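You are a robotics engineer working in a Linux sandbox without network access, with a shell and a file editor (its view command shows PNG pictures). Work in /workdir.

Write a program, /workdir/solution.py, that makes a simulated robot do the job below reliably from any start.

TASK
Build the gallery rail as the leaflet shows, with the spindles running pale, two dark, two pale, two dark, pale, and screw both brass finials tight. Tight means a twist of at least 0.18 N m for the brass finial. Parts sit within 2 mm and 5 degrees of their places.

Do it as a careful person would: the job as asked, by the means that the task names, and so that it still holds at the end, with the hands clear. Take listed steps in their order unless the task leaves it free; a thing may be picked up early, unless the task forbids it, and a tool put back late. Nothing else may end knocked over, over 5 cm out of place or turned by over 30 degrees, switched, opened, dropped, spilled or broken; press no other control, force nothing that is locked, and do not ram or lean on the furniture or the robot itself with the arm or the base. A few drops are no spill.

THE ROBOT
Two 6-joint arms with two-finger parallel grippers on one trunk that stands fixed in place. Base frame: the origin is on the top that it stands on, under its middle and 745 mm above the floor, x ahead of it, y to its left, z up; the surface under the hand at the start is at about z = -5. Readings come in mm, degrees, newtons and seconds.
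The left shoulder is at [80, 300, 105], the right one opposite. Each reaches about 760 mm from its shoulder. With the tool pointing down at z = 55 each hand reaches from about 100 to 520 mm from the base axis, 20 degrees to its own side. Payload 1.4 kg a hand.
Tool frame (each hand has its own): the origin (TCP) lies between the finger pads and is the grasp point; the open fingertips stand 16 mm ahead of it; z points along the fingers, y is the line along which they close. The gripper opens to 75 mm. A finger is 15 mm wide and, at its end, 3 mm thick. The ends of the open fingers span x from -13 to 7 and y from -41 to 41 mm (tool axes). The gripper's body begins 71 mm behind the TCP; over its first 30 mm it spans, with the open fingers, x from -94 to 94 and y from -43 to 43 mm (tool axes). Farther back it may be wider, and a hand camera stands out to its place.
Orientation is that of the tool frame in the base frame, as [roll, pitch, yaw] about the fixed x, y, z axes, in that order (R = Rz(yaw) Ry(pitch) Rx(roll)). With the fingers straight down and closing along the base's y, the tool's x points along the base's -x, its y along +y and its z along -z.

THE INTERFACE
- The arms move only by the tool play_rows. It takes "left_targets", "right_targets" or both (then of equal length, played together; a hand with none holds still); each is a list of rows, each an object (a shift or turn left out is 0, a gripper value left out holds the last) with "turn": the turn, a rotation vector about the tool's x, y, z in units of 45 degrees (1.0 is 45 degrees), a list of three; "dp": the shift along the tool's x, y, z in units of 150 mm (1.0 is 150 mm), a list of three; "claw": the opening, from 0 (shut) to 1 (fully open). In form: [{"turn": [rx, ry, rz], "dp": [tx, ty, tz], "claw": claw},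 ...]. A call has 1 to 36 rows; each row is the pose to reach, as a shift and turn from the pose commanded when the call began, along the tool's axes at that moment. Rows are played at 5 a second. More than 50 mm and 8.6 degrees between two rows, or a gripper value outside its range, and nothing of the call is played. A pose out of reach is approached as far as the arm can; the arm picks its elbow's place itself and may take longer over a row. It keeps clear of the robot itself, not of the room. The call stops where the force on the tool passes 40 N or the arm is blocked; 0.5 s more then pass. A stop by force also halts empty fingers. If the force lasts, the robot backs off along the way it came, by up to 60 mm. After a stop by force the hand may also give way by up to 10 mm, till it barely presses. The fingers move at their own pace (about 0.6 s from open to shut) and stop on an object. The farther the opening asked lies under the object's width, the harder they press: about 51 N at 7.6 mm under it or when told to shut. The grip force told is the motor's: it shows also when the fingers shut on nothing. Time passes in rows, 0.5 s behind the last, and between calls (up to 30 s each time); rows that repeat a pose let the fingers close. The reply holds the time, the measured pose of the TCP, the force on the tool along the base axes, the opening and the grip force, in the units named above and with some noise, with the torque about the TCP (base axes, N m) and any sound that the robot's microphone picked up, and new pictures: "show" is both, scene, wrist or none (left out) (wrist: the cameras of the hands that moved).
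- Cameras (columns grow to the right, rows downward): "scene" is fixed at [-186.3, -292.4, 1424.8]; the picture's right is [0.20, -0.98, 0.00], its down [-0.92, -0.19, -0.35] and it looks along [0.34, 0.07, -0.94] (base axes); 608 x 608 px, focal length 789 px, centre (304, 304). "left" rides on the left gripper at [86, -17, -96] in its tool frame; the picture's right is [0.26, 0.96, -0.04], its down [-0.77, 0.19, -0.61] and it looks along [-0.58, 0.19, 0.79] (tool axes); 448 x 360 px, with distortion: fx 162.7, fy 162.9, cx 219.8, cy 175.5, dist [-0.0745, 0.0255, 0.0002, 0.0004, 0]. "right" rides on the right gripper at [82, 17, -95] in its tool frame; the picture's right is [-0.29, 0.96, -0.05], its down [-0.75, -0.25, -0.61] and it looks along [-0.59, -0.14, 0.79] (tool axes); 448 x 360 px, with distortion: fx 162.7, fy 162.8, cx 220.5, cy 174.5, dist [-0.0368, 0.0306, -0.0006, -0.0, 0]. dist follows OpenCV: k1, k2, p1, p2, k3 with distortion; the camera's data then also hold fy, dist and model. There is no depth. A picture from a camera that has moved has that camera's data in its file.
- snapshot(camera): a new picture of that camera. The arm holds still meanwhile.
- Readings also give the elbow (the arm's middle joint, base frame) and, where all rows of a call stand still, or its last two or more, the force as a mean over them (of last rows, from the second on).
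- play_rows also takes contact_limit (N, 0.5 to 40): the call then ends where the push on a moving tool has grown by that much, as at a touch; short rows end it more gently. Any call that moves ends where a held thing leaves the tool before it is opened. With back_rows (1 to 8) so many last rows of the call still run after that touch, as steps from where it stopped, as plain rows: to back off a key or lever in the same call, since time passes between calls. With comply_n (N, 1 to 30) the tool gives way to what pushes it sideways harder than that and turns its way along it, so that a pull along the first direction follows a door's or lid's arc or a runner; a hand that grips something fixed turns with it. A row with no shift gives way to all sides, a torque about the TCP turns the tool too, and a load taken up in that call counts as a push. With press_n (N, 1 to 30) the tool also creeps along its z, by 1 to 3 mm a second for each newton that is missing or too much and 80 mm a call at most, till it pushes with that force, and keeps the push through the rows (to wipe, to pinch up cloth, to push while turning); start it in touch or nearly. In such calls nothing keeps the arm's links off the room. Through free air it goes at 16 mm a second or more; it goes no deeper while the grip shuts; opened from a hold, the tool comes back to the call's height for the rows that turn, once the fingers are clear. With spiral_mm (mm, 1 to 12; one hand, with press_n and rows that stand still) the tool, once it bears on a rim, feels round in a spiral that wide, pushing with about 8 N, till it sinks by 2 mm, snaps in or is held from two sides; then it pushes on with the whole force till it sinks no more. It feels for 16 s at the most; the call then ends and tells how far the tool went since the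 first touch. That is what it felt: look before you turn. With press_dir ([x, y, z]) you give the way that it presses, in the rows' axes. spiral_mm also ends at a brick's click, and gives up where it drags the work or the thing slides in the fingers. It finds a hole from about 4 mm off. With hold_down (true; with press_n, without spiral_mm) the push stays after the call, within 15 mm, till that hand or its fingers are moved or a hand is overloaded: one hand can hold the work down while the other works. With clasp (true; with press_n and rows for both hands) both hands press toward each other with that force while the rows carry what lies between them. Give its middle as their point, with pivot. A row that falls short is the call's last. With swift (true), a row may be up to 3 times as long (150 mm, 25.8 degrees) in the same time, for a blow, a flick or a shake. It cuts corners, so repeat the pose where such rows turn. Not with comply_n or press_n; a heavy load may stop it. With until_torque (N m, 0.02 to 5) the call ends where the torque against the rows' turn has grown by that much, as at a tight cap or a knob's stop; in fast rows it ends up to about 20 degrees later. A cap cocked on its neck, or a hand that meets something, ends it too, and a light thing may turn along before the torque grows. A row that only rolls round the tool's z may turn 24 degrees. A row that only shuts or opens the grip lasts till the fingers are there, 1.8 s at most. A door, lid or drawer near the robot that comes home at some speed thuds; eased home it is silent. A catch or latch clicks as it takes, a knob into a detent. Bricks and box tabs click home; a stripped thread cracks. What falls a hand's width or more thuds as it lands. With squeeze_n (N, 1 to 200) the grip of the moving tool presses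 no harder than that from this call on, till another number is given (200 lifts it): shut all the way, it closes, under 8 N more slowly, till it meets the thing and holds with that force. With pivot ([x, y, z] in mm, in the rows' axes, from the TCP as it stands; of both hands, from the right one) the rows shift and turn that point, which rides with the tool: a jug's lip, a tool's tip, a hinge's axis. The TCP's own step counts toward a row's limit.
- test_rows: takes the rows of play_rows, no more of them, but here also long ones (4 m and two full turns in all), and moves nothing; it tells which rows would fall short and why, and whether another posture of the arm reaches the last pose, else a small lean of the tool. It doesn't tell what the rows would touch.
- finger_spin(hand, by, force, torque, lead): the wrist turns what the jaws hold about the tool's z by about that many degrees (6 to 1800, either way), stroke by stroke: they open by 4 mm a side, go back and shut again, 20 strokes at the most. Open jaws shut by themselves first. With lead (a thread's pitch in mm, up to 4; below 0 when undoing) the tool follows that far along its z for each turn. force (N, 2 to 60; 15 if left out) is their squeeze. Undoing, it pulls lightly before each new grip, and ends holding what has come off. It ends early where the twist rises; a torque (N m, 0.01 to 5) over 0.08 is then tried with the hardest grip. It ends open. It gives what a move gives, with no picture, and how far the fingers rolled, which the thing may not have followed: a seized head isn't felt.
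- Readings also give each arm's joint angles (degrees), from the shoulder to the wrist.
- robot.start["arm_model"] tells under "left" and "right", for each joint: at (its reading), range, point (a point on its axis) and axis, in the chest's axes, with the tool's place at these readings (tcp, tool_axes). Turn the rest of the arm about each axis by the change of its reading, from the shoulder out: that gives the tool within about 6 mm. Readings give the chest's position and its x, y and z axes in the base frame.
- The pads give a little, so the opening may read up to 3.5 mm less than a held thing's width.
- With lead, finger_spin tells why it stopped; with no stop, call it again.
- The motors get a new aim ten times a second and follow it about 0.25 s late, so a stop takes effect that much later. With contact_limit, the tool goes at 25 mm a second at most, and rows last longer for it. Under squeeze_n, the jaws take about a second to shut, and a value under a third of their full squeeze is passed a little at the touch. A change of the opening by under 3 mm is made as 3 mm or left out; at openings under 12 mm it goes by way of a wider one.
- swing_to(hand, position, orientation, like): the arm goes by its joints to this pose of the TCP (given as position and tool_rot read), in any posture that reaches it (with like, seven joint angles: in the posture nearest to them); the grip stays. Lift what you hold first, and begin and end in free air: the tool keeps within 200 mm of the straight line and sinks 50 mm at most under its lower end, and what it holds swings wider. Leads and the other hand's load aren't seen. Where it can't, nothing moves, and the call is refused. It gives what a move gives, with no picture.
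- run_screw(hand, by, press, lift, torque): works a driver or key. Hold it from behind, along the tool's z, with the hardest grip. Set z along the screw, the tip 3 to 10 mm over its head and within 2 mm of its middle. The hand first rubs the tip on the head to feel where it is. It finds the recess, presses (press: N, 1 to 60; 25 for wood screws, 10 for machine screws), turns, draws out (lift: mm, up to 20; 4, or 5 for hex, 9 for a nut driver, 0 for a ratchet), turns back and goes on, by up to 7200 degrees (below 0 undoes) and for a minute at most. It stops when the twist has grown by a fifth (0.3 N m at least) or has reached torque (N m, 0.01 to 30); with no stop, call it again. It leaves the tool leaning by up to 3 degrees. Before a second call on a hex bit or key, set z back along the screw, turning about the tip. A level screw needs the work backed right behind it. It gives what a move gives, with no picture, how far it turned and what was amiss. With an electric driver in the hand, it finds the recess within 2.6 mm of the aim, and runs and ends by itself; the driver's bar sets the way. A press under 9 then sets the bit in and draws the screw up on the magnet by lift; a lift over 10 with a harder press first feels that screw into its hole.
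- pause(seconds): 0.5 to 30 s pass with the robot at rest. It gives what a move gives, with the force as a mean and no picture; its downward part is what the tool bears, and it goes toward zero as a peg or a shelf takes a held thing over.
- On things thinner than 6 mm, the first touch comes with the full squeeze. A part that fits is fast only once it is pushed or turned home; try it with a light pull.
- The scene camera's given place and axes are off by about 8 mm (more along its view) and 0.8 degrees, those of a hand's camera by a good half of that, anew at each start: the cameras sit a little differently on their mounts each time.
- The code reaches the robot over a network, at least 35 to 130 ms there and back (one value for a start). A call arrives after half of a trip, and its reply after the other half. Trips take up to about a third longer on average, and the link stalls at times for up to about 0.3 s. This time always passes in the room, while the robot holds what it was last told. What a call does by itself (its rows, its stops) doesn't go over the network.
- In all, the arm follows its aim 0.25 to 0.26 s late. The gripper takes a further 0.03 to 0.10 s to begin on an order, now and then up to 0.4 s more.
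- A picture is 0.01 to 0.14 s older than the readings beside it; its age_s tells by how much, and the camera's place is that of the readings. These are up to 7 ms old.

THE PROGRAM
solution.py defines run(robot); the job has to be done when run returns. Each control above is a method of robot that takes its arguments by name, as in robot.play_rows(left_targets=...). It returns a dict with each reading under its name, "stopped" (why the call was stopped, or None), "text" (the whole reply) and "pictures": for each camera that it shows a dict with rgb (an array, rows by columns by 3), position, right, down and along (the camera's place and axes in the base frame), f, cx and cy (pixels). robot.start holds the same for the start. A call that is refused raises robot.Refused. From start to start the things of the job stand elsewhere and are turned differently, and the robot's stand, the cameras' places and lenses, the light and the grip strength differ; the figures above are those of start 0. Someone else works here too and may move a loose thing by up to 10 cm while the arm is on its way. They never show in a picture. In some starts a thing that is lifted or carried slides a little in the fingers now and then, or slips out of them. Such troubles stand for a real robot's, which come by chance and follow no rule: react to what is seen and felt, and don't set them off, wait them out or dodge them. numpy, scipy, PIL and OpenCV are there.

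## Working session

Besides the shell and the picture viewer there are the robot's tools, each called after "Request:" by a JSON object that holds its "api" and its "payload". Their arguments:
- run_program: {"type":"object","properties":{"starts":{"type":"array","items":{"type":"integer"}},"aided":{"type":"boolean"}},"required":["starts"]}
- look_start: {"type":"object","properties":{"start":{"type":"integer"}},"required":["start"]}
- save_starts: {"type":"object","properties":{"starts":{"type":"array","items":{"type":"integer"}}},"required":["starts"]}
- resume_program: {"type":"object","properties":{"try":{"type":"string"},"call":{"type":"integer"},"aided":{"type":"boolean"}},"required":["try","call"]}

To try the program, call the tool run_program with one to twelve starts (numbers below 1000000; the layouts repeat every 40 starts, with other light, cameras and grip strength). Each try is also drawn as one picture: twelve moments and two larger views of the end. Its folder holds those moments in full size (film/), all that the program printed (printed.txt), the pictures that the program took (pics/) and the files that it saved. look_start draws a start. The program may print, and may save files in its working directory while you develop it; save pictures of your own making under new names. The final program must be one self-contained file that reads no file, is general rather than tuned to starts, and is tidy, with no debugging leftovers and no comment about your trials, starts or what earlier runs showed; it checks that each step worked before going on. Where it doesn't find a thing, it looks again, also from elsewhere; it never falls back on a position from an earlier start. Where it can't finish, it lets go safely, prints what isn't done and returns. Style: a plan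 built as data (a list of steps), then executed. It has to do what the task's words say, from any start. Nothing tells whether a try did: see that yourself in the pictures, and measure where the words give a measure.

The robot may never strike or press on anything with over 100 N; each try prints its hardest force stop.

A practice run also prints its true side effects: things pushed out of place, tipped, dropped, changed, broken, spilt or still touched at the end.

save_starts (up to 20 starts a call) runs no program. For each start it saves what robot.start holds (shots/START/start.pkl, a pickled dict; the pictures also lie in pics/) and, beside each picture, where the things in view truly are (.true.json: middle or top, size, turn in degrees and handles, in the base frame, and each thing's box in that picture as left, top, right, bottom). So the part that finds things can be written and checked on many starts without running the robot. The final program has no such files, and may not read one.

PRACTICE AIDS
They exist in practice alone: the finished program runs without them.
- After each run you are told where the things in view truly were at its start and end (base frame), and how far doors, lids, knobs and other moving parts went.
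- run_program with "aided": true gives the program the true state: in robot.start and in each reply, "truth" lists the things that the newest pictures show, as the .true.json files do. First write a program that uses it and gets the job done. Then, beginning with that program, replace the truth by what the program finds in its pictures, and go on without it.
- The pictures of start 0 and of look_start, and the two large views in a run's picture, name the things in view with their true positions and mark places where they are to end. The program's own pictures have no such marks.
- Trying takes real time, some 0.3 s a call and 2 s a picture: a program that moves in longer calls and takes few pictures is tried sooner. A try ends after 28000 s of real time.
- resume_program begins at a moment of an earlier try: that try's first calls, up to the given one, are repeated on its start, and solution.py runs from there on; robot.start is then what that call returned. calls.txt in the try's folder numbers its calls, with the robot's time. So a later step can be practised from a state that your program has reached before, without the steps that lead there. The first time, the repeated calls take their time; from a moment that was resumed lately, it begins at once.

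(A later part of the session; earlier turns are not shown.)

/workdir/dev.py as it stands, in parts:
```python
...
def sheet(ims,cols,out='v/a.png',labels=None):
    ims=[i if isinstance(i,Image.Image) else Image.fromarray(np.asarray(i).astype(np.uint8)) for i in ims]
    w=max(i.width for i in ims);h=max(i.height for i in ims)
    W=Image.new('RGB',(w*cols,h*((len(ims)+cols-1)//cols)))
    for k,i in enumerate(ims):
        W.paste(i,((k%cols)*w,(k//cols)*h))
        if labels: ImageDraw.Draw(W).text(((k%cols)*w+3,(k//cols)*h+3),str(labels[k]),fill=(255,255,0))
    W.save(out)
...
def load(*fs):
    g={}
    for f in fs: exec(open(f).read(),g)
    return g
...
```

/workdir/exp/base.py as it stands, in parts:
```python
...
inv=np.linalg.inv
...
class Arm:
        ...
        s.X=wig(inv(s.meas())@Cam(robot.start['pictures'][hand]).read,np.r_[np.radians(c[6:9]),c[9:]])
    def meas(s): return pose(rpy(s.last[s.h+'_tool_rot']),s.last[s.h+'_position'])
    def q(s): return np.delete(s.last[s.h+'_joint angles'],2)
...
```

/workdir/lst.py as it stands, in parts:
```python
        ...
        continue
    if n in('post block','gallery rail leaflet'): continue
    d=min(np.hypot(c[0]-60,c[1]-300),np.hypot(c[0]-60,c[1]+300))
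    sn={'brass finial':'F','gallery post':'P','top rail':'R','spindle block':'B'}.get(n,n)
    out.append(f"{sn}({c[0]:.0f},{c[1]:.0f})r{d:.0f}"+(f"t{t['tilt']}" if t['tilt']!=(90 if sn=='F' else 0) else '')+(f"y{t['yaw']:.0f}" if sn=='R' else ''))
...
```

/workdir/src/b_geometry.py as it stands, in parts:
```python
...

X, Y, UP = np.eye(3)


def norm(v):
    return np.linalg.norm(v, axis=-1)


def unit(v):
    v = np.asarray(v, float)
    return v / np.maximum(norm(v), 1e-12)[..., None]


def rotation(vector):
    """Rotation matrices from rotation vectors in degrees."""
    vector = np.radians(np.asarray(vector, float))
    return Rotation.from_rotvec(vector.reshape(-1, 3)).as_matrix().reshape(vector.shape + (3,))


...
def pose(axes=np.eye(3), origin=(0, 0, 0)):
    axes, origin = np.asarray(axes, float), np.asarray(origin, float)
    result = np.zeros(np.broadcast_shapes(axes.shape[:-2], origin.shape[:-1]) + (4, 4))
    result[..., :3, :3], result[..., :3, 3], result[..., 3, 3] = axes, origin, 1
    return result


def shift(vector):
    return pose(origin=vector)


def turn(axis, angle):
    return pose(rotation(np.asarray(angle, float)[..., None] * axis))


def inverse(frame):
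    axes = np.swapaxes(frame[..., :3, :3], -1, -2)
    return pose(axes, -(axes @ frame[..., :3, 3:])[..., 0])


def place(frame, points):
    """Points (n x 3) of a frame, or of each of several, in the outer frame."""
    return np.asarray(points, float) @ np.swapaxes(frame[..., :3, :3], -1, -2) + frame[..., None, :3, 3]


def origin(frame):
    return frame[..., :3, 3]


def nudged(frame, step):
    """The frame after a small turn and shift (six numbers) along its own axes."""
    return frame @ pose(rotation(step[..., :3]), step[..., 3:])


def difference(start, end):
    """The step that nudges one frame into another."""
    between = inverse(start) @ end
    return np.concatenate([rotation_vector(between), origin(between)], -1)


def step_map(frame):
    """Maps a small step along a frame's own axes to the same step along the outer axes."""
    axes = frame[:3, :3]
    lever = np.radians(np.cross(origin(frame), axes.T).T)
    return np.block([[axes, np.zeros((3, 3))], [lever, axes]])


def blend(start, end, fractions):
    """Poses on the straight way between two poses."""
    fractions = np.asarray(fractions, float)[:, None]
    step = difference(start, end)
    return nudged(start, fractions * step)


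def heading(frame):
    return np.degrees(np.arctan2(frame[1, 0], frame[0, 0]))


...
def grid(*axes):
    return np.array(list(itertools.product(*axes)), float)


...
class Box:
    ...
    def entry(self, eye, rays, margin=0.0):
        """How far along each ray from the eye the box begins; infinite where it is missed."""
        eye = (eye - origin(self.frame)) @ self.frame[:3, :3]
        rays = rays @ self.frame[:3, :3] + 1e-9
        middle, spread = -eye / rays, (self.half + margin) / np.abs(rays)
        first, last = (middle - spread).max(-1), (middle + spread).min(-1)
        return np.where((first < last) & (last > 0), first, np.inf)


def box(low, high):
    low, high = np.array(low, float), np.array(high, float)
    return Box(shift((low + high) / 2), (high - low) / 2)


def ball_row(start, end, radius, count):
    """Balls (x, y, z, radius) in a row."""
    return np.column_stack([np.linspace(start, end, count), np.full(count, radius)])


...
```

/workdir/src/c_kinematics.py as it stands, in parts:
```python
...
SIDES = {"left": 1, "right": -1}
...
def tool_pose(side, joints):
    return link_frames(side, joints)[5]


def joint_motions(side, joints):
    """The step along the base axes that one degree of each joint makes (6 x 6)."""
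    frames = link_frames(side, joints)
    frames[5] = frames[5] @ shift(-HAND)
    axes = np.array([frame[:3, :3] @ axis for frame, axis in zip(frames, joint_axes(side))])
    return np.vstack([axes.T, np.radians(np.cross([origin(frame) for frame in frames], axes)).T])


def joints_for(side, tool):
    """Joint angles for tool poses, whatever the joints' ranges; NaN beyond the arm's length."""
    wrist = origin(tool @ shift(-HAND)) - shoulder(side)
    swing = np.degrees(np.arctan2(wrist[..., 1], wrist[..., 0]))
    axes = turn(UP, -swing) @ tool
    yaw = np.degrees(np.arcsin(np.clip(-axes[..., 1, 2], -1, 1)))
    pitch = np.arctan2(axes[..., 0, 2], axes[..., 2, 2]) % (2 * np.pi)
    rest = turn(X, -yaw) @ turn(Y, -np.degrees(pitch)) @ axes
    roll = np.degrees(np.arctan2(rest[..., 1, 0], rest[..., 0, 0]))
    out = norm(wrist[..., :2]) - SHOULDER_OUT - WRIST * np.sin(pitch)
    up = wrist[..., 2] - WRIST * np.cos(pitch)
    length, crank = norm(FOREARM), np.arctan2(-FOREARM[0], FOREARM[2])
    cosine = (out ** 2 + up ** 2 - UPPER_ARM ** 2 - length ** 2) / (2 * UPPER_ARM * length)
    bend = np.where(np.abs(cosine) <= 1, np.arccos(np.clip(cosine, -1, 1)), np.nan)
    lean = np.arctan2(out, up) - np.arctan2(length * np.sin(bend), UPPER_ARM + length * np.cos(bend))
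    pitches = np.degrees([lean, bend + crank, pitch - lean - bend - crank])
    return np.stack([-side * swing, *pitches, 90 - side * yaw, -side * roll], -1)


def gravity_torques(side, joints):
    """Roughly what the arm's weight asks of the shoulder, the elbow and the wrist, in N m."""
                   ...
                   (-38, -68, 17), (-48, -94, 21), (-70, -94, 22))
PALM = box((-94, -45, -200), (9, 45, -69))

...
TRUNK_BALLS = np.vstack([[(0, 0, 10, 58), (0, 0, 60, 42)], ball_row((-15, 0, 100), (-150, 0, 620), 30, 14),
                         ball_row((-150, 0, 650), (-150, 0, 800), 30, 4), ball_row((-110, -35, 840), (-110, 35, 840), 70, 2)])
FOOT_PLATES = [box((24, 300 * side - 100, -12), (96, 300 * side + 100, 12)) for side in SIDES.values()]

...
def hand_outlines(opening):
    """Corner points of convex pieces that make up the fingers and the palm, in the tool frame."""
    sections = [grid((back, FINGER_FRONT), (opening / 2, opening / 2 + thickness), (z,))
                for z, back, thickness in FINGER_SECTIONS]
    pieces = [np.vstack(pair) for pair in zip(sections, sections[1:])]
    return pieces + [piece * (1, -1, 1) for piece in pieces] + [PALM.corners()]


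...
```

View /workdir/v/a.png

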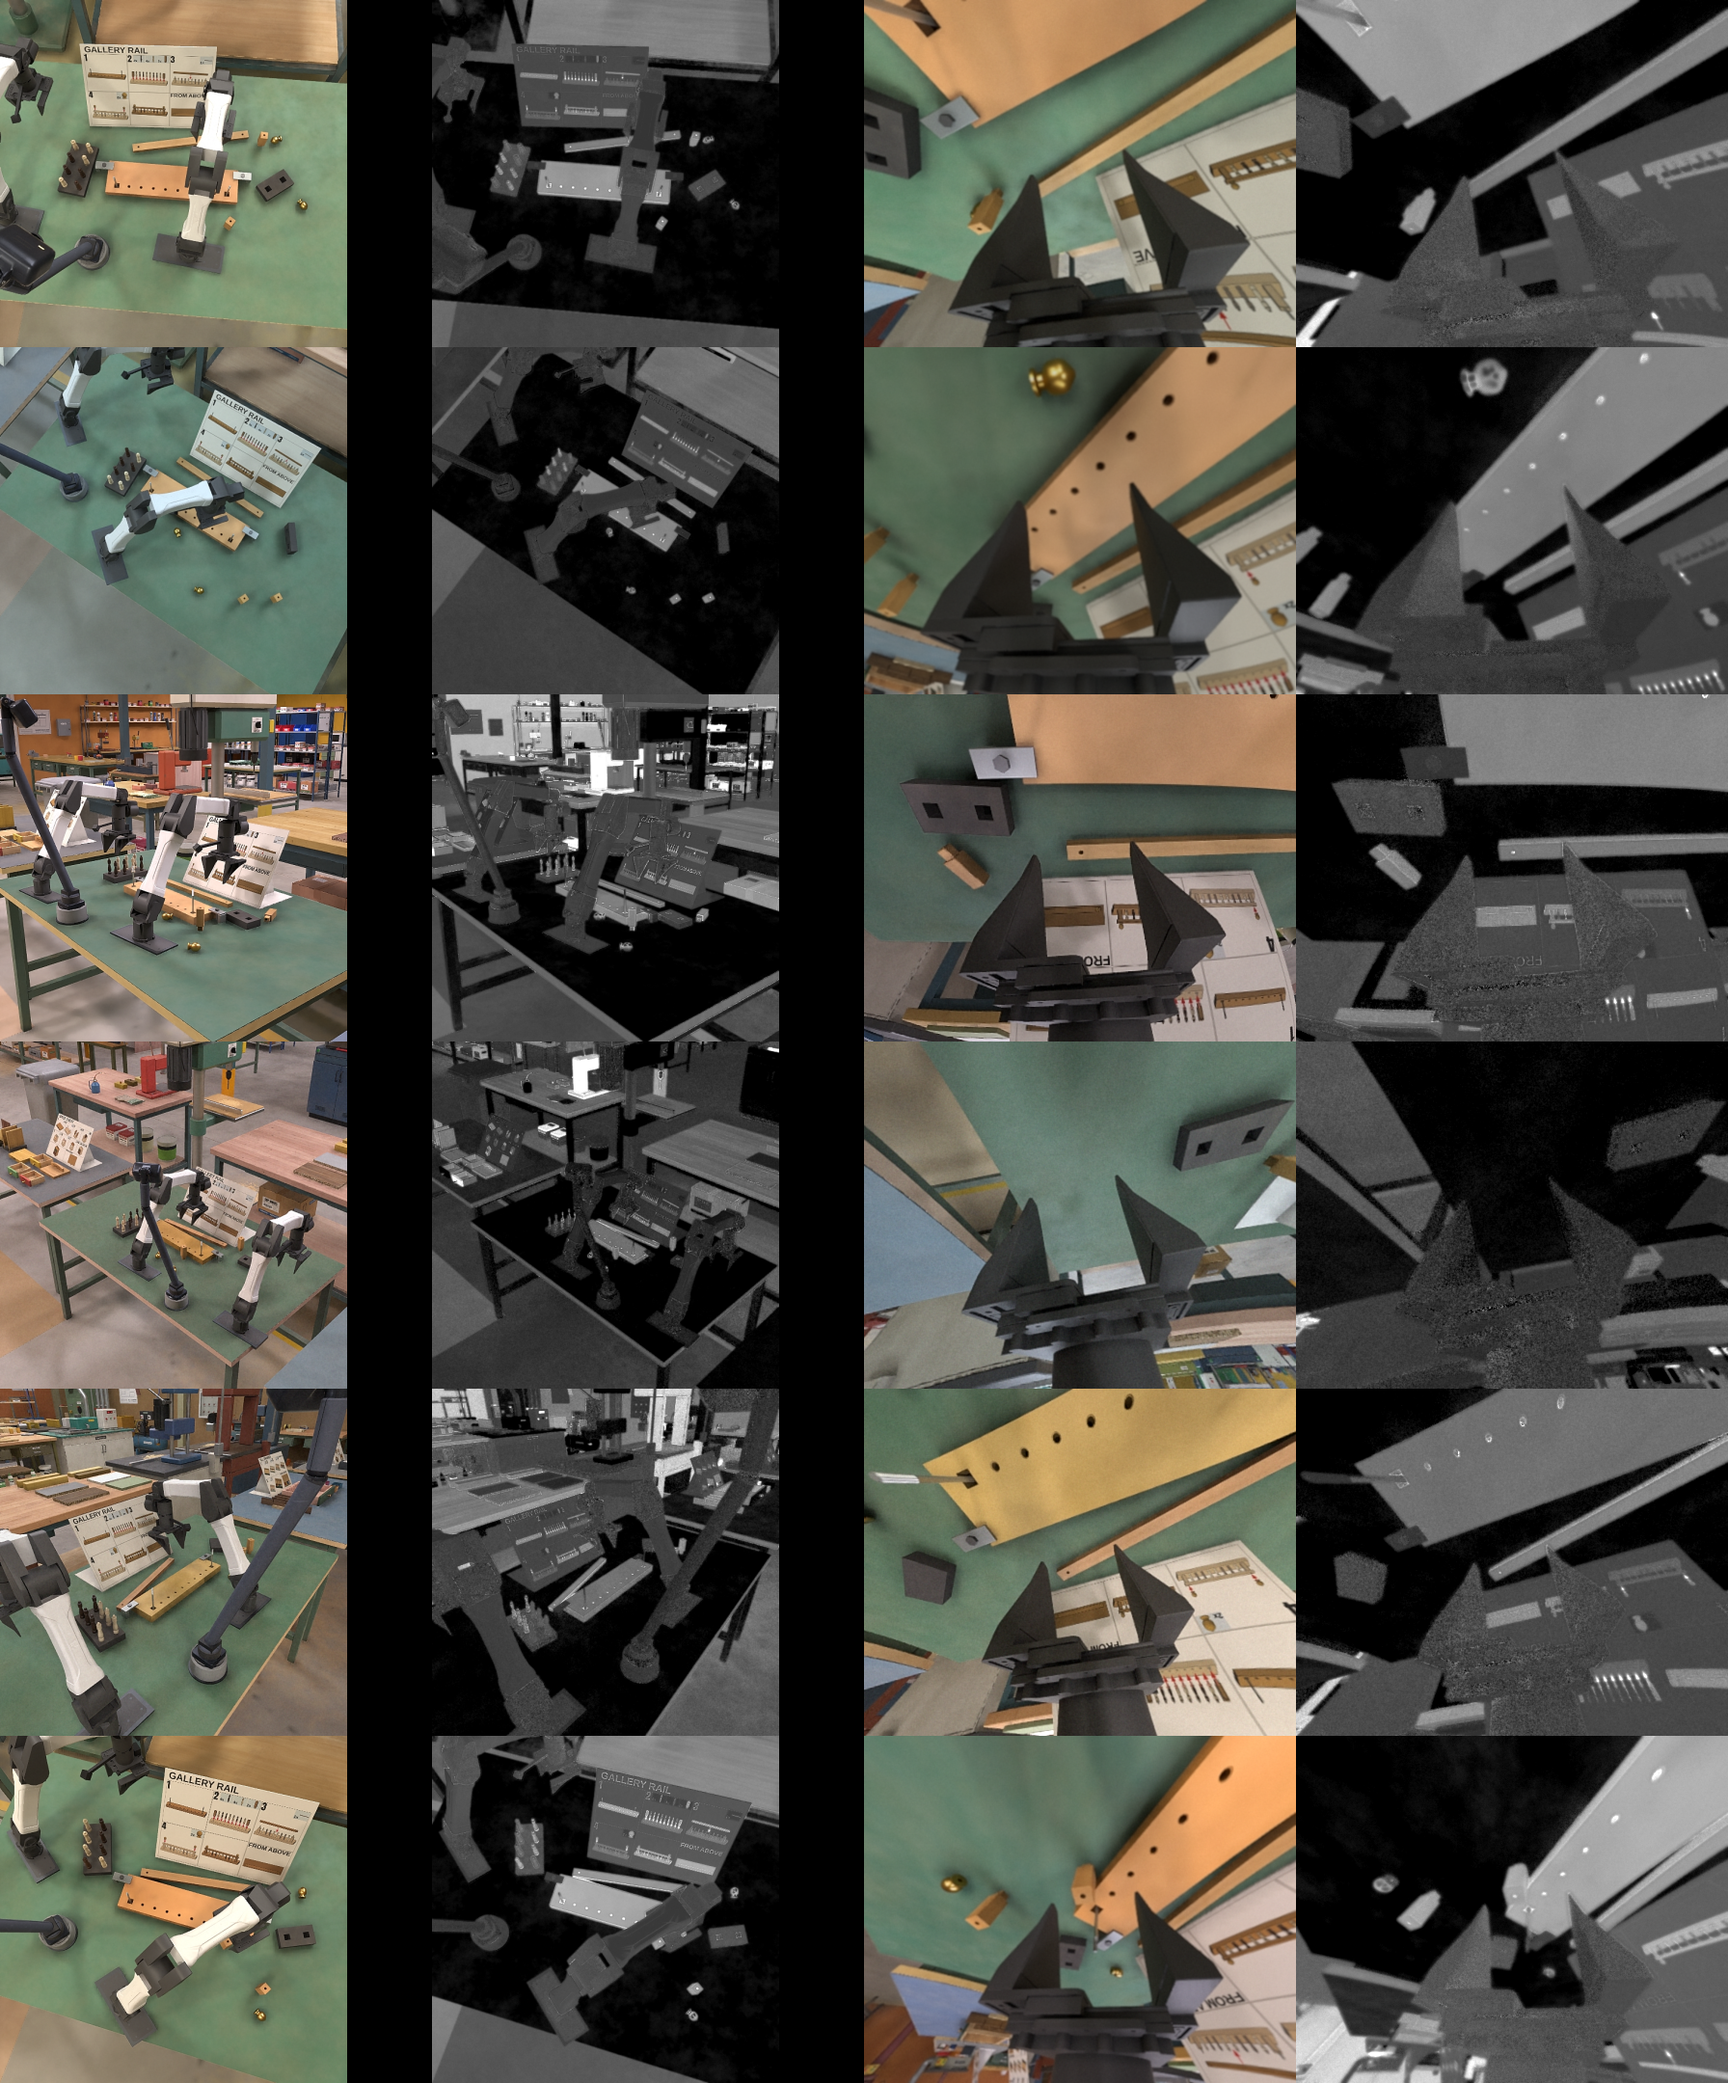

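```bash
cd /workdir && python3 - <<'E'
import re
s=open('src/b_geometry.py').read()
a=s.index('def step_map');b=s.index('def blend')
s=s[:a]+s[b:]
s=s.replace('''def heading(frame):
    return np.degrees(np.arctan2(frame[1, 0], frame[0, 0]))
''','''def flat(spots):
    """Level poses from x, y, z and heading."""
    spots = np.asarray(spots, float)
    return pose(rotation(spots[..., 3:] * UP), spots[..., :3])


def heading(frame):
    return np.degrees(np.arctan2(frame[..., 1, 0], frame[..., 0, 0]))
''')
s=s.replace('''        """How far along each ray from the eye the box begins; infinite where it is missed."""''','''        """At what multiple of each ray from the eye the box begins; infinite where it is missed."""''')
s=s.replace('''X, Y, UP = np.eye(3)
''','''X, Y, UP = np.eye(3)
RANDOM = np.random.default_rng(0)
''')
s+='''

def climb(score, samples, spread, rounds=7, kept=30):
    """The best sample and its score, after breeding ever closer variations of the good ones."""
    for number in range(rounds):
        best = samples[np.argsort(-score(samples))[:kept]]
        noise = RANDOM.normal(size=(12,) + best.shape) * spread * 0.7 ** number
        samples = np.vstack([best, *(best + noise)])
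    scores = score(samples)
    return samples[scores.argmax()], scores.max()
'''
open('src/b_geometry.py','w').write(s)
s=open('src/c_kinematics.py').read()
a=s.index('def joint_motions');b=s.index('def joints_for')
s=s[:a]+s[b:]
s=s.replace('''ball_row((-150, 0, 650), (-150, 0, 800), 30, 4), ball_row((-110, -35, 840), (-110, 35, 840), 70, 2)])''','''ball_row((-150, 0, 650), (-130, 0, 740), 30, 3),
                         ball_row((-80, -35, 780), (-80, 35, 780), 75, 2)])''')
s=s.replace("(96, 300 * side + 100, 12)","(96, 300 * side + 100, 5)")
s=s.replace("PALM = box((-94, -45, -200), (9, 45, -69))","PALM = box((-94, -45, -200), (9, 45, -62))")
open('src/c_kinematics.py','w').write(s)
E
cat > src/d_shapes.py <<'E'

# ----------------------------------------------------------------------------- the things of the job

@dataclass(eq=False)
class Shape:
    """A kind of thing.  Its frame stands on the middle of its foot, with z along its axis."""
    name: str
    colour: str                 # which of a view's colour maps shows it
    pieces: list                # corner points of its convex pieces
    boxes: list                 # what a hand must keep clear of
    stances: list               # how it can rest, as its frame in a level frame on the table
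    twins: np.ndarray           # the turns that leave it looking the same
    marks: tuple = ()           # rims of holes: points, the ways into the holes, the faces they are in

    def __post_init__(self):
        corners = np.vstack(self.pieces)
        self.bounds = box(corners.min(0), corners.max(0))
        self.middle, self.size = origin(self.bounds.frame), 2 * self.bounds.half
        counts = np.clip(np.round(self.size / 22), 1, 8).astype(int)
        counts[self.size.argmax()] = max(counts.max(), 4)
        cells = grid(*[(np.arange(count) + 0.5) / count - 0.5 for count in counts])
        self.inside = self.middle + cells * self.size
        shell = grid(*[np.linspace(-1, 1, max(3, min(count, 6))) for count in counts])
        shell = shell[(np.abs(shell) == 1).sum(1) == 2]
        self.around = self.middle + shell * (self.bounds.half + 5 + 0.02 * self.size.max())
        radius = self.size.min() / 2
        tip = self.bounds.half * (self.size == self.size.max()) * (1 - radius / self.size.max())
        self.balls = ball_row(self.middle - tip, self.middle + tip, np.median(self.bounds.half) * 1.15,
                              int(self.size.max() / radius / 1.5) + 1)


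@dataclass(eq=False)
class Thing:
    shape: Shape
    frame: np.ndarray
    label: str = ""

    def boxes(self):
        return [part.moved(self.frame) for part in self.shape.boxes]

    def middle(self):
        return origin(self.frame @ shift(self.shape.middle))


def circle(count):
    return rotation(np.arange(count)[:, None] * 360 / count * UP)[:, :, 0]


def turned(*sections):
    """Convex pieces of a turned part, each from its heights and radii."""
    return [np.vstack([circle(20) * radius + height * UP for height, radius in section]) for section in sections]


def upright(width, depth, bottom, top):
    return box((-width / 2, -depth / 2, bottom), (width / 2, depth / 2, top))


def spins(count):
    return turn(UP, np.arange(count) * 360 / count)


def lying(length, radius):
    return shift((-length / 2, 0, radius)) @ turn(Y, 90)


def rims(centres, radius, face, square=False):
    """Marks for round or square holes in a face that looks up (1) or down (-1)."""
    ways = np.repeat(circle(4), 2, 0) if square else circle(8)
    along = np.cross(ways, UP) * np.resize([0.45, -0.45], 8)[:, None] * square
    points = np.vstack([centre + (ways + along) * radius for centre in np.array(centres, float)])
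    return points, np.tile(-ways, (len(centres), 1)), np.tile(face * UP, (len(points), 1))


def boxy(name, colour, boxes, stances, twins, *marks):
    return Shape(name, colour, [part.corners() for part in boxes], boxes, stances, twins,
                 tuple(np.vstack(column) for column in zip(*marks)))


AS_IS = np.eye(4)
HOLES = [np.array([40.0 * number - 140, 0, 0]) for number in range(8)]
RODS = [np.array([-180.0, 0, 0]), np.array([180.0, 0, 0])]
BOARD_THICKNESS, ROD_TOP, POST_HEIGHT, RAIL_THICKNESS = 24.0, 87.0, 60.0, 16.0
SPINDLE_TENON, POST_TENON = 15.0, 17.0
BLOCK_HOLES = [np.array([x, y, 24 - SPINDLE_TENON]) for x in (-25.0, 25.0) for y in (-66, -22, 22, 66)]

BOARD = boxy("board", "warm", [box((-215, -25, -BOARD_THICKNESS), (215, 85, 0))], [shift(BOARD_THICKNESS * UP)],
             spins(1), rims(HOLES, 4.2, 1), rims(RODS, 8.2, 1, square=True))
CLAMPS = boxy("clamps", "any", [upright(66, 32, -BOARD_THICKNESS, 18).moved(shift((x, 67, 0))) for x in (-231, 231)],
              [], spins(1))
ROD = boxy("rod", "any", [upright(6, 6, 0, ROD_TOP)], [], spins(1))
SPINDLE = Shape("spindle", "any",
                turned([(0, 4), (15, 4)], [(15, 8), (23, 8)], [(23, 4.5), (30, 7.3), (35, 8), (42, 7.2), (58, 4.6)],
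                       [(58, 5), (60, 5)], [(60, 7), (75, 7)], [(75, 4), (81, 4), (83, 2.5)]),
                [upright(8, 8, 0, 83), upright(15, 15, 15, 75)], [lying(83, 8)], spins(24))
POST = boxy("post", "warm", [upright(24, 24, POST_TENON, 77), upright(16, 16, 0, POST_TENON)],
            [AS_IS, lying(77, 12), shift(77 * UP) @ turn(X, 180)], spins(4))
RAIL = boxy("rail", "warm", [upright(400, 26, 0, RAIL_THICKNESS)], [AS_IS], spins(2),
            rims([rod + RAIL_THICKNESS * UP for rod in RODS], 3.5, 1))
FINIAL = Shape("finial", "warm",
               turned([(0, 11), (3.5, 11)], [(3.5, 7), (9.5, 7)],
                      [(9.5, 7), (12.5, 10.5), (17, 13), (24, 13), (29.5, 10), (33, 5.5), (34, 2)]),
               [upright(22, 22, 0, 34)], [lying(34, 13), AS_IS], spins(24))
SPINDLE_BLOCK = boxy("spindle block", "any", [upright(90, 176, 0, 24)], [AS_IS], spins(2))
POST_BLOCK = boxy("post block", "dark", [upright(110, 60, 0, 24)],
                  [AS_IS, shift((0, 12, 30)) @ turn(X, 90), lying(24, 55)], spins(2))
E
cat > src/e_views.py <<'E'

# ----------------------------------------------------------------------------- pictures

TINTS = np.array([[1, 0, 0.06], [-1, 0.3, 0.06], [0, -0.3, 0.06]], np.float32)
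EDGE_NOISE = 0.45
NEAREST = 12.0


def ramp(image, low, high):
    """From -1 at the low value to 1 at the high one."""
    return np.clip(2 * (image - low) / (high - low) - 1, -1, 1)


def camera_pose(picture):
    left, _, right = np.linalg.svd(np.column_stack([picture[axis] for axis in ("right", "down", "along")]))
    return pose(left @ right, picture["position"])


class View:
    """A picture without lens distortion, its camera's pose, and where the robot fills it."""

    def __init__(self, picture, frame):
        self.frame, self.focal = frame, picture["f"]
        self.centre = np.array([picture["cx"], picture["cy"]])
        height, width = picture["rgb"].shape[:2]
        self.size = np.array([width, height])
        lens, plain = (np.array([[self.focal, 0, self.centre[0]], [0, fy, self.centre[1]], [0, 0, 1]])
                       for fy in (picture.get("fy", self.focal), self.focal))
        columns, rows = cv2.initUndistortRectifyMap(lens, np.array(picture.get("dist", np.zeros(5)), float), None,
                                                    plain, (width, height), cv2.CV_32FC1)
        self.rgb = cv2.remap(picture["rgb"].astype(np.float32), columns, rows, cv2.INTER_CUBIC)
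        self.tints = self.rgb @ TINTS
        self.blind = ((columns < 2) | (rows < 2) | (columns > width - 3) | (rows > height - 3)).astype(np.uint8)
        self.blind[[0, 1, -2, -1]] = self.blind[:, [0, 1, -2, -1]] = 1

    @property
    def eye(self):
        return origin(self.frame)

    def local(self, points):
        return (points - self.eye) @ self.frame[:3, :3]

    def flatten(self, local):
        """Pixels of points in the camera's frame; far outside the picture for those behind it."""
        depth = local[..., 2:]
        return np.where(depth > 1, local[..., :2] / np.maximum(depth, 1) * self.focal + self.centre, -1e4)

    def project(self, points):
        return self.flatten(self.local(points))

    def look_up(self, image, pixels):
        cells = np.clip(pixels + 0.5, 0, self.size - 1).astype(int)
        return image[cells[..., 1], cells[..., 0]]

    def hull(self, corners):
        """The corners of a convex piece that outline it, in order and in the camera's frame."""
        local = self.local(corners)
        ahead, behind = local[local[:, 2] >= NEAREST], local[local[:, 2] < NEAREST]
        if len(ahead) and len(behind):
            share = (ahead[:, None, 2:] - NEAREST) / (ahead[:, None, 2:] - behind[:, 2:])
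            ahead = np.vstack([ahead, *(ahead[:, None] + share * (behind - ahead[:, None]))])
        if len(ahead) < 3:
            return None
        return ahead[cv2.convexHull(self.flatten(ahead).astype(np.float32), returnPoints=False)[:, 0]]

    def mask(self, pieces, balls=(), margin=2):
        """The pixels that convex pieces and balls fill."""
        image = np.zeros(self.blind.shape, np.uint8)
        for hull in map(self.hull, pieces):
            if hull is not None:
                cv2.fillConvexPoly(image, np.round(self.flatten(hull)).astype(np.int32), 1)
        for ball in balls:
            way = unit(ball[:3] - self.eye)
            side = unit(np.cross(way, (0.6, 0.1, 0.8)))
            hull = self.hull(ball[:3] + ball[3] * 1.05 * circle(12)[:, :2] @ (side, np.cross(way, side)))
            if hull is not None:
                cv2.fillConvexPoly(image, np.round(self.flatten(hull)).astype(np.int32), 1)
        return cv2.dilate(image, np.ones((2 * margin + 1,) * 2, np.uint8))

    def colour_map(self, colour, known=()):
        """1 where the picture has that colour, -1 where it has not, 0 on the robot and on known things."""
        red, green, blue = np.moveaxis(cv2.GaussianBlur(self.rgb, (0, 0), 0.7), -1, 0)
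        redness, yellowness = (red - green) / (red + green + 20), (green - blue) / (green + blue + 20)
        table = (self.blind == 0) & (redness <= np.percentile(redness[self.blind == 0], 25))
        redness, yellowness = redness - np.median(redness[table]), yellowness - np.median(yellowness[table])
        brightness = green / np.median(green[table])
        image = ramp(redness, 0.03, 0.07)
        if colour == "warm":
            image = np.minimum(image, ramp(redness + yellowness / 2, 0.08, 0.16))
        elif colour == "dark":
            image = np.minimum(image, ramp(brightness, 1.0, 0.8))
        elif colour == "bright":
            image = np.minimum(image, ramp(brightness, 0.7, 1.0))
        pieces = [place(thing.frame, piece) for thing in known for piece in thing.shape.pieces]
        return image * (1 - (self.blind | self.mask(pieces, margin=3)))

    def hidden(self, points, things):
        """Which points lie outside the picture, on the robot, or behind one of the things."""
        hidden = self.look_up(self.blind, self.project(points)) > 0
        for thing in things:
            for part in thing.boxes():
                hidden |= part.entry(self.eye, points - self.eye, margin=2.0) < 0.98
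        return hidden

    def presence(self, image, shape, frames):
        """1 where the colour map shows the shape at a pose and stops at its outline, -1 where it is not there."""
        between = inverse(self.frame) @ frames
        inside = self.look_up(image, self.flatten(place(between, shape.inside))).mean(-1)
        likely = inside > 0
        eyes = origin(inverse(between[likely]))[:, None]
        clear = np.isinf(shape.bounds.entry(eyes, shape.around - eyes, margin=2.0))
        around = self.look_up(image, self.flatten(place(between[likely], shape.around)))
        inside[likely] *= 1 - (np.maximum(around, 0) * clear).sum(-1) / np.maximum(clear.sum(-1), 1)
        return inside

    def outline(self, shape, frame):
        """Points of the shape, in its own frame, where the picture should show an edge, and the ways out."""
        hulls = [hull for hull in (self.hull(place(frame, piece)) for piece in shape.pieces) if hull is not None]
        points, normals, borders = [np.zeros((0, 3))], [np.zeros((0, 2))], []
        for hull in hulls:
            pixels = self.flatten(hull)
            outward = unit((np.roll(pixels, -1, 0) - pixels)[:, ::-1] * (1, -1))
            borders.append((outward, (outward * pixels).sum(-1)))
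            sides = np.roll(hull, -1, 0) - hull
            ends = np.cumsum(norm(sides))
            spacing = max(2.0 * norm(hull.mean(0)) / self.focal, ends[-1] / 150)
            stations = np.arange(spacing / 2, ends[-1], spacing)
            index = np.searchsorted(ends, stations)
            points.append(hull[index] + sides[index] * (1 - (ends[index] - stations) / norm(sides[index]))[:, None])
            normals.append(outward[index])
        points, normals = np.vstack(points), np.vstack(normals)
        beside = self.flatten(points) + 1.5 * normals
        for outward, reach in borders:
            free = (beside @ outward.T - reach).max(-1) > 0.7
            points, normals, beside = points[free], normals[free], beside[free]
        return place(inverse(frame) @ self.frame, points), normals

    def rims(self, shape, frame):
        """The shape's marks that face the camera, as points in its own frame and ways out in the picture."""
        points, ways, faces = shape.marks
        facing = (unit(origin(inverse(frame) @ self.frame) - points) * faces).sum(-1) > 0.25
        points, ways, faces = points[facing], ways[facing], faces[facing]
        here, along, out = (self.project(place(frame, points + step)) for step in (0, np.cross(ways, faces), ways))
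        normals = unit((along - here)[:, ::-1] * (1, -1))
        return points, normals * np.sign((normals * (out - here)).sum(-1))[:, None]

    def edges(self, pixels, normals, reach):
        """How far along each normal the colour leaves that of the inside, and whether it clearly does."""
        offsets = np.arange(-reach - 2, reach + 2.1, 0.5)
        spots = (pixels[:, None] + offsets[:, None] * normals[:, None]).astype(np.float32)
        profile = cv2.remap(self.tints, spots[..., 0], spots[..., 1], cv2.INTER_LINEAR)
        own = np.median(self.look_up(self.tints, pixels - min(reach, 3) * normals), 0)
        slope = ndimage.gaussian_filter1d(profile, 1.4, axis=1, order=1)
        strength = norm(slope)
        peak = (strength >= np.roll(strength, 1, 1)) & (strength > np.roll(strength, -1, 1))
        merit = strength * peak * (((profile - own) * slope).sum(-1) > 0) * np.exp(-(offsets / reach) ** 2)
        merit[:, np.abs(offsets) > reach] = 0
        rows, best = np.arange(len(pixels)), np.clip(merit.argmax(1), 1, len(offsets) - 2)
        before, at, after = (strength[rows, best + step] for step in (-1, 0, 1))
        between = np.clip((before - after) / np.minimum(before - 2 * at + after, -1e-6) / 2, -1, 1)
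        return offsets[best] + between / 2, (merit[rows, best] > 0) & (at > 1.5)


@dataclass
class Fit:
    frame: np.ndarray
    information: np.ndarray     # what the pictures alone tell about a step of the frame
    matched: int                # how many points of the outline lie on an edge
    share: float                # their share of those in sight


def looseness(turns, shifts):
    """The information of a guess that may be off by these angles and lengths along its own axes."""
    return np.diag(np.concatenate([np.broadcast_to(turns, 3), np.broadcast_to(shifts, 3)]) ** -2.0)


def fit(views, shape, guess, prior, others, reaches=(4, 3, 2, 2)):
    """The pose near the guess at which the shape's outline lies on the edges in the views."""
    frame = guess
    for reach in reaches:
        rows, misses, seen = [np.zeros((0, 6))], [np.zeros(0)], 0
        for view in views:
            points, normals = view.outline(shape, frame)
            if shape.marks and reach <= 3:
                points, normals = map(np.vstack, zip((points, normals), view.rims(shape, frame)))
            visible = ~view.hidden(place(frame, points), others)
            if not visible.any():
                continue
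            points, normals, seen = points[visible], normals[visible], seen + visible.sum()
            moved = view.project(place(nudged(frame, np.vstack([np.zeros(6), np.eye(6) * 0.01])), points))
            offsets, clear = view.edges(moved[0], normals, reach)
            rows.append(((moved[1:] - moved[0]) * normals).sum(-1).T[clear] / 0.01)
            misses.append(offsets[clear])
        rows, misses = np.vstack(rows), np.concatenate(misses)
        step, pull = np.zeros(6), prior @ difference(frame, guess)
        for scale in (reach, reach / 2, reach / 4, reach / 4):
            weights = 1 / (1 + ((misses - rows @ step) / scale) ** 2) / EDGE_NOISE ** 2
            information = rows.T * weights @ rows
            step = np.linalg.solve(information + prior, rows.T * weights @ misses + pull)
        frame = nudged(frame, step)
    matched = int((np.abs(misses - rows @ step) < 1).sum())
    return Fit(frame, information, matched, matched / max(seen, 1))
E
cat > src/f_calibration.py <<'E'

# ----------------------------------------------------------------------------- what the readings miss

ERROR_SPREAD = np.array([2.5] * 6 + [0.6] * 3 + [0.5] * 3 + [4.0] * 3)      # joint offsets, sag, camera mount
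JOINT_PLAY = np.array([0.2, 0.15, 0.15, 0.2, 0.25, 0.25])
BOARD_SPREAD = np.array([40.0, 40, 8, 10])


def true_joints(side, joints, errors):
    sag = errors[..., 6:9] * gravity_torques(side, joints)
    return joints + errors[..., :6] + sag @ np.eye(6)[1:4]


@dataclass
class Sighting:
    """The board as a hand's camera saw it."""
    side: int
    joints: np.ndarray
    board: np.ndarray
    information: np.ndarray


class Calibration:
    """Finds the board's place and each arm's errors from all sightings of the board."""

    def __init__(self, mounts):
        self.mounts = mounts
        self.values = np.zeros(4 + 2 * len(ERROR_SPREAD))
        self.expected = self.values.copy()
        self.spread = np.concatenate([BOARD_SPREAD, ERROR_SPREAD, ERROR_SPREAD])
        self.covariance = np.diag(self.spread ** 2)
        self.sightings = []

    @staticmethod
    def columns(side):
        """Where the board's place and this arm's errors stand among the values."""
        return np.concatenate([np.arange(4), 4 + np.arange(len(ERROR_SPREAD)) + len(ERROR_SPREAD) * (side < 0)])

    def errors(self, side):
        return self.values[self.columns(side)[4:]]

    def board(self):
        return flat(self.values[:4])

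    def expect_board(self, spot):
        self.values[:4] = self.expected[:4] = spot

    def mount(self, side):
        return nudged(self.mounts[side], self.errors(side)[9:])

    def predict(self, side, joints):
        """The board in the camera's frame at each of these readings, and its step for each value."""
        values = self.values[self.columns(side)]
        values = values + np.vstack([0 * values, 0.01 * np.eye(len(values))])[:, None]
        tools = tool_pose(side, true_joints(side, joints, values[..., 4:]))
        boards = inverse(tools @ nudged(self.mounts[side], values[..., 13:])) @ flat(values[..., :4])
        return boards[0], np.moveaxis(difference(boards[0], boards[1:]), 0, -1) / 0.01

    @staticmethod
    def play(slopes):
        """The covariance of the board's step that the joints' play makes."""
        return slopes[..., 4:10] * JOINT_PLAY ** 2 @ np.swapaxes(slopes[..., 4:10], -1, -2)

    def doubt(self, side, joints):
        """The covariance of the board's step from where a picture at these readings should show it."""
        slopes, columns = self.predict(side, joints[None])[1][0], self.columns(side)
        return slopes @ self.covariance[np.ix_(columns, columns)] @ slopes.T + self.play(slopes)

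    def weigh(self, side, sightings):
        boards, slopes = self.predict(side, np.array([sighting.joints for sighting in sightings]))
        misses = difference(boards, np.array([sighting.board for sighting in sightings]))
        information = np.array([sighting.information for sighting in sightings])
        return misses, slopes, information @ np.linalg.inv(np.eye(6) + self.play(slopes) @ information)

    def add(self, sighting):
        """Takes a sighting in; gives the joints' play that explains what is left of it."""
        self.sightings.append(sighting)
        for _ in range(3 if len(self.sightings) < 20 else 1):
            information, pull = np.diag(self.spread ** -2), (self.expected - self.values) / self.spread ** 2
            for side in {sighting.side for sighting in self.sightings}:
                misses, slopes, weights = self.weigh(side, [each for each in self.sightings if each.side == side])
                surprise = np.einsum("ni,nij,nj->n", misses, weights, misses)
                weights = weights / np.maximum(1, np.sqrt(surprise / 15))[:, None, None]
                columns = self.columns(side)
                information[np.ix_(columns, columns)] += np.einsum("nia,nij,njb->ab", slopes, weights, slopes)
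                pull[columns] += np.einsum("nia,nij,nj->a", slopes, weights, misses)
            self.covariance = np.linalg.inv(information)
            self.values = self.values + self.covariance @ pull
        miss, slopes, weights = (each[0] for each in self.weigh(sighting.side, [sighting]))
        return JOINT_PLAY ** 2 * (slopes[:, 4:10].T @ weights @ miss)
E
cat >> dev.py <<'E'
import glob as _g
def mods(upto='z'):
    import types,sys
    m=types.ModuleType('sol');sys.modules['sol']=m
    for f in sorted(_g.glob('/workdir/src/[a-z]_*.py')):
        if f.split('/')[-1][0]<=upto: exec(compile(open(f).read(),f,'exec'),m.__dict__)
    return m.__dict__
def overlay(view,items,s=2,crop=None,gamma=.8,others=()):
    """items: (shape, frame)"""
    import sys;G=sys.modules['sol'].__dict__
    a=np.clip(view.rgb,0,255).copy();a[view.blind>0]=a[view.blind>0]*.7+[0,0,40]
    im=Image.fromarray((255*(a/255.)**gamma).astype(np.uint8))
    if crop is not None:
        c=view.project(np.array(crop[0],float));box=(int(c[0]-crop[1]),int(c[1]-crop[1]),int(c[0]-crop[1])+2*crop[1],int(c[1]-crop[1])+2*crop[1]);im=im.crop(box);o=np.array(box[:2])
    else: o=np.zeros(2)
    im=im.resize((int(im.width*s),int(im.height*s)),Image.BICUBIC);d=ImageDraw.Draw(im)
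    for k,(sh,F) in enumerate(items):
        p,n=view.outline(sh,F)
        if sh.marks: p=np.vstack([p,view.rims(sh,F)[0]])
        P=G['place'](F,p);hid=view.hidden(P,others)
        for (x,y),h in zip((view.project(P)-o+.5)*s,hid): d.rectangle([x-.6,y-.6,x+.6,y+.6],fill=(90,90,255) if h else (255,0,255))
    return im
E
cat > t.py <<'E'
from dev import *
import time
globals().update(mods())
D=pickle.load(open('runs/004_start9/log.pkl','rb'));st=D['start']
def read(r,h): return pose(Rotation.from_euler('xyz',r[h+'_tool_rot'],degrees=True).as_matrix(),r[h+'_position'])
cal=Calibration({s:inverse(read(st,h))@camera_pose(st['pictures'][h]) for h,s in SIDES.items()})
ims=[];first=True;t0=time.time();S=[]
for h,side in SIDES.items():
    for e in [e for e in D['log'] if e['hand']==h and h in e['rep']['pictures']][1:]:
        r=e['rep'];q=joints_for(side,read(r,h));T=tool_pose(side,true_joints(side,q,cal.errors(side)))
        v=View(r['pictures'][h],T@cal.mount(side));v.blind|=v.mask([place(T,p) for p in hand_outlines(r[h+'_gripper_width'])],margin=6)
        im=v.colour_map('warm')
        if first:
            sp=RANDOM.uniform([150,-450,19,-180],[550,450,19,0],(6000,4))
            b,sc=climb(lambda x:v.presence(im,BOARD,flat(x)),sp,[20,20,0,6]);print(b,sc);cal.expect_board(b);first=False
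        B=cal.board();C=cal.doubt(side,q);L=np.linalg.cholesky(C)
        oth=[Thing(CLAMPS,B)]+[Thing(ROD,B@shift(r_)) for r_ in RODS]
        g=B
        if np.sqrt(C[4,4])>3:
            x,sc=climb(lambda x:v.presence(im,BOARD,nudged(B,x@L.T))-0.002*(x*x).sum(-1),RANDOM.normal(size=(1500,6)),.5);g=nudged(B,L@x)
        f=fit([v],BOARD,g,np.linalg.inv(C)/9,[Thing(t.shape,g@inverse(B)@t.frame) for t in oth],(12,8,5,3,2,2))
        ok=f.share>.6 and f.matched>40
        tr=cal.add(Sighting(side,q,inverse(v.frame)@f.frame,f.information)) if ok else 0
        print(h,f.matched,round(f.share,2),np.sqrt(np.diag(C)),difference(B,f.frame),tr)
        if len(ims)<3 or not ok: ims.append(overlay(v,[(BOARD,f.frame)],1.4))
print(cal.values[:4],cal.errors(1),cal.errors(-1),time.time()-t0,sep='\n')
print(np.sqrt(np.diag(cal.covariance)))
sheet(ims[:6],3)
E
python3 t.py
```

```text
[324.8  -93.94  19.   -84.18] 0.93600005
left 81 0.38 [ 6.45  4.67 10.58 45.6  51.09 46.84] [-31.16  -0.41  -0.98 -88.38  12.76  73.2 ] 0
left 22 0.11 [ 4.61  4.66 10.62 47.71 51.45 45.6 ] [ -1.22  -3.06  -0.96 -20.98   4.79  -0.38] 0
left 45 0.41 [ 5.72  3.58 10.62 45.06 53.77 40.7 ] [ -0.5    2.64  -1.36 -23.45  18.83 -96.15] 0
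left 80 0.63 [ 4.88  4.13 10.59 46.48 51.23 43.99] [-5.9  -0.58 -0.92 -7.85 18.62 17.69] [ 0.   -0.    0.   -0.    0.01 -0.01]
left 128 1.0 [ 2.53  1.12  0.48  6.19  4.48 19.26] [-0.11  0.2   0.11  7.   -0.74  4.42] [ 0.   -0.    0.03  0.07 -0.01 -0.05]
left 73 0.55 [0.96 1.06 0.53 7.97 8.62 4.92] [   6.4    -0.73   -0.59 -108.82  -18.76   -9.18] 0
left 201 0.94 [0.8  0.92 0.55 6.77 7.37 4.66] [ -0.8   -0.94  -0.36   3.61 -14.8    0.79] [-0.01 -0.01 -0.03 -0.05  0.13 -0.1 ]
left 136 1.0 [0.45 0.39 0.38 2.27 2.66 2.12] [-0.36  0.2   0.06 -0.44  1.46 -0.58] [ 0.03 -0.07  0.01  0.03 -0.06  0.01]
left 178 0.96 [0.55 0.46 0.37 3.58 4.46 2.67] [-0.45  0.24  0.14 -0.39 -0.28  0.71] [ 0.    0.03  0.04 -0.07 -0.04 -0.08]
left 172 0.92 [0.33 0.34 0.36 2.45 2.58 1.92] [ 0.24  0.19  0.05  0.08 -2.   -0.05] [-0.13  0.06 -0.04 -0.12 -0.12 -0.09]
left 106 1.0 [0.38 0.38 0.35 2.46 2.65 1.91] [-0.08  0.1  -0.03 -0.87  0.59 -0.25] [ 0.03 -0.02 -0.01 -0.   -0.05  0.06]
left 81 1.0 [0.37 0.32 0.34 2.04 2.68 2.24] [-0.04  0.06 -0.11 -0.53  0.91 -1.22] [-0.   -0.1  -0.02  0.11 -0.1   0.07]
left 149 0.97 [0.34 0.3  0.34 1.9  2.49 2.01] [ 0.26  0.24  0.11  1.24 -1.2  -0.34] [-0.2  -0.01 -0.01 -0.01 -0.04 -0.17]
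left 117 0.98 [0.31 0.35 0.34 2.19 2.25 1.88] [-0.02  0.31  0.07 -0.39 -0.73 -0.23] [-0.07  0.02 -0.01 -0.1  -0.03  0.02]
left 146 0.95 [0.34 0.37 0.34 2.12 2.44 2.25] [-0.43  0.2   0.33 -1.68  0.92 -0.06] [ 0.14  0.01  0.   -0.09 -0.02 -0.11]
left 101 0.99 [0.36 0.32 0.33 1.93 2.46 1.84] [-0.33 -0.25 -0.28  1.63 -1.27  1.21] [-0.11 -0.01  0.02  0.05  0.16  0.09]
left 99 1.0 [0.4  0.3  0.34 1.73 2.58 2.51] [-0.15 -0.21 -0.14 -0.25  0.41 -0.35] [ 0.02 -0.07 -0.02  0.06 -0.03  0.07]
left 37 1.0 [0.33 0.31 0.32 1.99 2.49 1.96] [-0.05  0.15 -0.02 -1.1  -0.7   0.39] 0
left 147 0.95 [0.3  0.3  0.33 1.93 2.34 1.86] [ 0.11 -0.08 -0.04  0.15 -0.74  0.51] [-0.04  0.08 -0.   -0.05  0.05 -0.03]
left 187 0.99 [0.33 0.27 0.33 1.78 2.29 1.75] [-0.34 -0.15  0.05  1.04  1.23  0.85] [ 0.06 -0.06  0.08  0.1   0.1  -0.04]
left 102 0.98 [0.33 0.35 0.32 2.18 2.34 1.76] [-0.53  0.34 -0.06  1.16 -2.66  0.61] [-0.2  -0.    0.02 -0.06  0.14  0.  ]
left 141 0.98 [0.29 0.34 0.33 2.14 2.15 1.81] [-0.34  0.19 -0.21 -0.94 -0.99  1.08] [-0.03  0.09  0.02 -0.13  0.07  0.18]
left 71 0.99 [0.33 0.27 0.33 1.94 2.93 2.08] [-0.64 -0.04  0.32 -1.91  0.96  3.05] [ 0.2   0.06  0.05 -0.12  0.17 -0.04]
right 194 0.91 [ 6.1   2.7   4.16 21.88 35.51 30.5 ] [ 1.52  0.97 -1.75  4.71 -3.15  5.24] [ 0.    0.   -0.    0.01  0.01 -0.  ]
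right 8 0.04 [0.63 0.5  0.47 5.02 3.7  2.41] [ -6.72  -2.83   4.43  -6.13 -36.39 -26.06] 0
right 120 0.96 [0.86 0.89 0.5  7.78 6.8  4.34] [-0.96 -0.32  0.17 -4.8  -6.27  2.4 ] [-0.05  0.02  0.02 -0.06  0.08 -0.03]
right 149 0.88 [0.4  0.38 0.41 3.56 2.47 1.73] [ 0.51 -0.01 -0.04  1.67 -2.19  0.31] [-0.12  0.14 -0.06 -0.12 -0.03 -0.13]
right 160 0.84 [0.42 0.43 0.37 2.9  2.68 2.07] [ 0.8   0.14 -0.05  1.12 -1.33  0.57] [-0.06  0.13 -0.02 -0.11 -0.11 -0.11]
right 103 0.99 [0.7  0.71 0.36 2.44 2.76 4.6 ] [-0.31  0.5  -0.24  1.99 -0.84  0.43] [ 0.17  0.01 -0.08 -0.14  0.21 -0.02]
right 127 0.98 [0.45 0.44 0.36 2.57 2.46 1.8 ] [-0.36  0.29 -0.08  2.05  3.08  1.73] [ 0.19 -0.01  0.06  0.06 -0.12  0.04]
right 123 0.98 [0.36 0.31 0.35 1.91 2.01 1.43] [-0.55 -0.29 -0.36  0.39 -1.31  0.53] [ 0.04 -0.02 -0.01 -0.09  0.03 -0.18]
right 184 0.9 [0.32 0.29 0.34 1.85 1.89 1.26] [-0.   -0.05 -0.17  0.5   1.68 -0.78] [ 0.11 -0.12 -0.    0.16 -0.08 -0.02]
right 110 0.94 [0.38 0.34 0.34 2.02 2.32 1.63] [-0.31 -0.01  0.2   0.36  0.81  0.47] [ 0.03 -0.06  0.03  0.   -0.11  0.13]
right 137 0.99 [0.38 0.32 0.33 1.76 2.03 1.31] [ 0.45 -0.29 -0.01  1.17 -0.22 -1.17] [ 0.   -0.02 -0.05 -0.01 -0.2  -0.  ]
right 99 0.82 [0.3  0.32 0.34 1.95 1.8  1.25] [ 0.26  0.48 -0.02 -0.76 -3.91  0.56] [-0.17  0.21 -0.05 -0.12  0.2  -0.31]
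right 162 0.83 [0.33 0.31 0.34 2.   2.   1.63] [ 0.42 -0.15 -0.22  2.5   1.24  0.88] [ 0.12  0.12  0.02 -0.12 -0.23 -0.06]
right 138 0.96 [0.34 0.31 0.32 1.88 1.93 1.35] [-0.37  0.25  0.17  1.09  0.46 -1.45] [ 0.1  -0.12 -0.09  0.06 -0.02  0.18]
right 107 0.96 [0.34 0.28 0.33 1.81 1.94 1.72] [-0.41  0.06 -0.11  1.46  0.76  0.87] [ 0.12 -0.01  0.06 -0.04 -0.12 -0.05]
right 164 0.98 [0.32 0.3  0.33 1.84 1.83 1.19] [-0.18 -0.09  0.26 -0.58 -0.19 -1.05] [-0.1  -0.13 -0.04  0.07 -0.02  0.14]
right 82 0.88 [0.29 0.35 0.33 2.2  1.92 1.37] [-0.1   0.12 -0.11 -1.37 -2.55  1.45] [-0.16  0.12  0.05 -0.04  0.08 -0.14]
right 164 0.95 [0.29 0.3  0.33 1.91 1.72 1.21] [ 0.15  0.2  -0.09  0.47  0.31 -0.61] [ 0.12  0.01 -0.07  0.07  0.05 -0.05]
right 108 0.98 [0.33 0.32 0.31 1.89 1.97 1.5 ] [ 0.08 -0.7  -0.54  3.8   2.13  0.07] [ 0.23  0.02 -0.01 -0.17 -0.37 -0.07]
right 93 0.97 [0.31 0.26 0.33 1.76 2.06 1.36] [-0.36 -0.1  -0.13  1.88  2.37 -0.25] [ 0.13 -0.11  0.05  0.16 -0.24 -0.04]
right 108 0.92 [0.33 0.27 0.31 1.81 1.9  1.57] [-0.05 -0.05 -0.12  0.9   1.24  0.66] [ 0.07  0.02  0.08  0.05 -0.03 -0.04]
right 140 0.97 [0.29 0.32 0.32 2.01 1.83 1.43] [-0.1   0.12  0.16 -0.13  0.41  1.59] [ 0.01  0.06  0.1  -0.02 -0.07  0.09]
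right 109 0.95 [0.32 0.27 0.33 1.73 2.17 1.38] [-0.25 -0.4  -0.17  2.02 -0.15 -0.64] [ 0.11  0.02  0.01 -0.1  -0.23 -0.  ]
[324.59 -86.98  16.55 -90.7 ]
[ 1.55 -0.48  0.64 -1.46  0.95 -4.52  0.07  0.11  0.24  0.16  0.49  0.49  4.44  1.01  6.64]
[-0.13  0.55 -0.4   0.28  0.77 -1.34  0.02  0.21  0.27  0.2   0.47  0.37 -0.13  1.9   8.74]
1.6022891998291016
[0.61 0.87 2.46 0.12 0.14 0.39 1.38 0.55 0.11 0.49 0.03 0.24 0.32 0.1  0.33 0.36 1.09 0.8  0.99 0.15 0.26 1.35 0.58 0.09 0.49 0.03 0.23 0.28 0.08 0.31 0.37 1.07 0.74 0.91]
```

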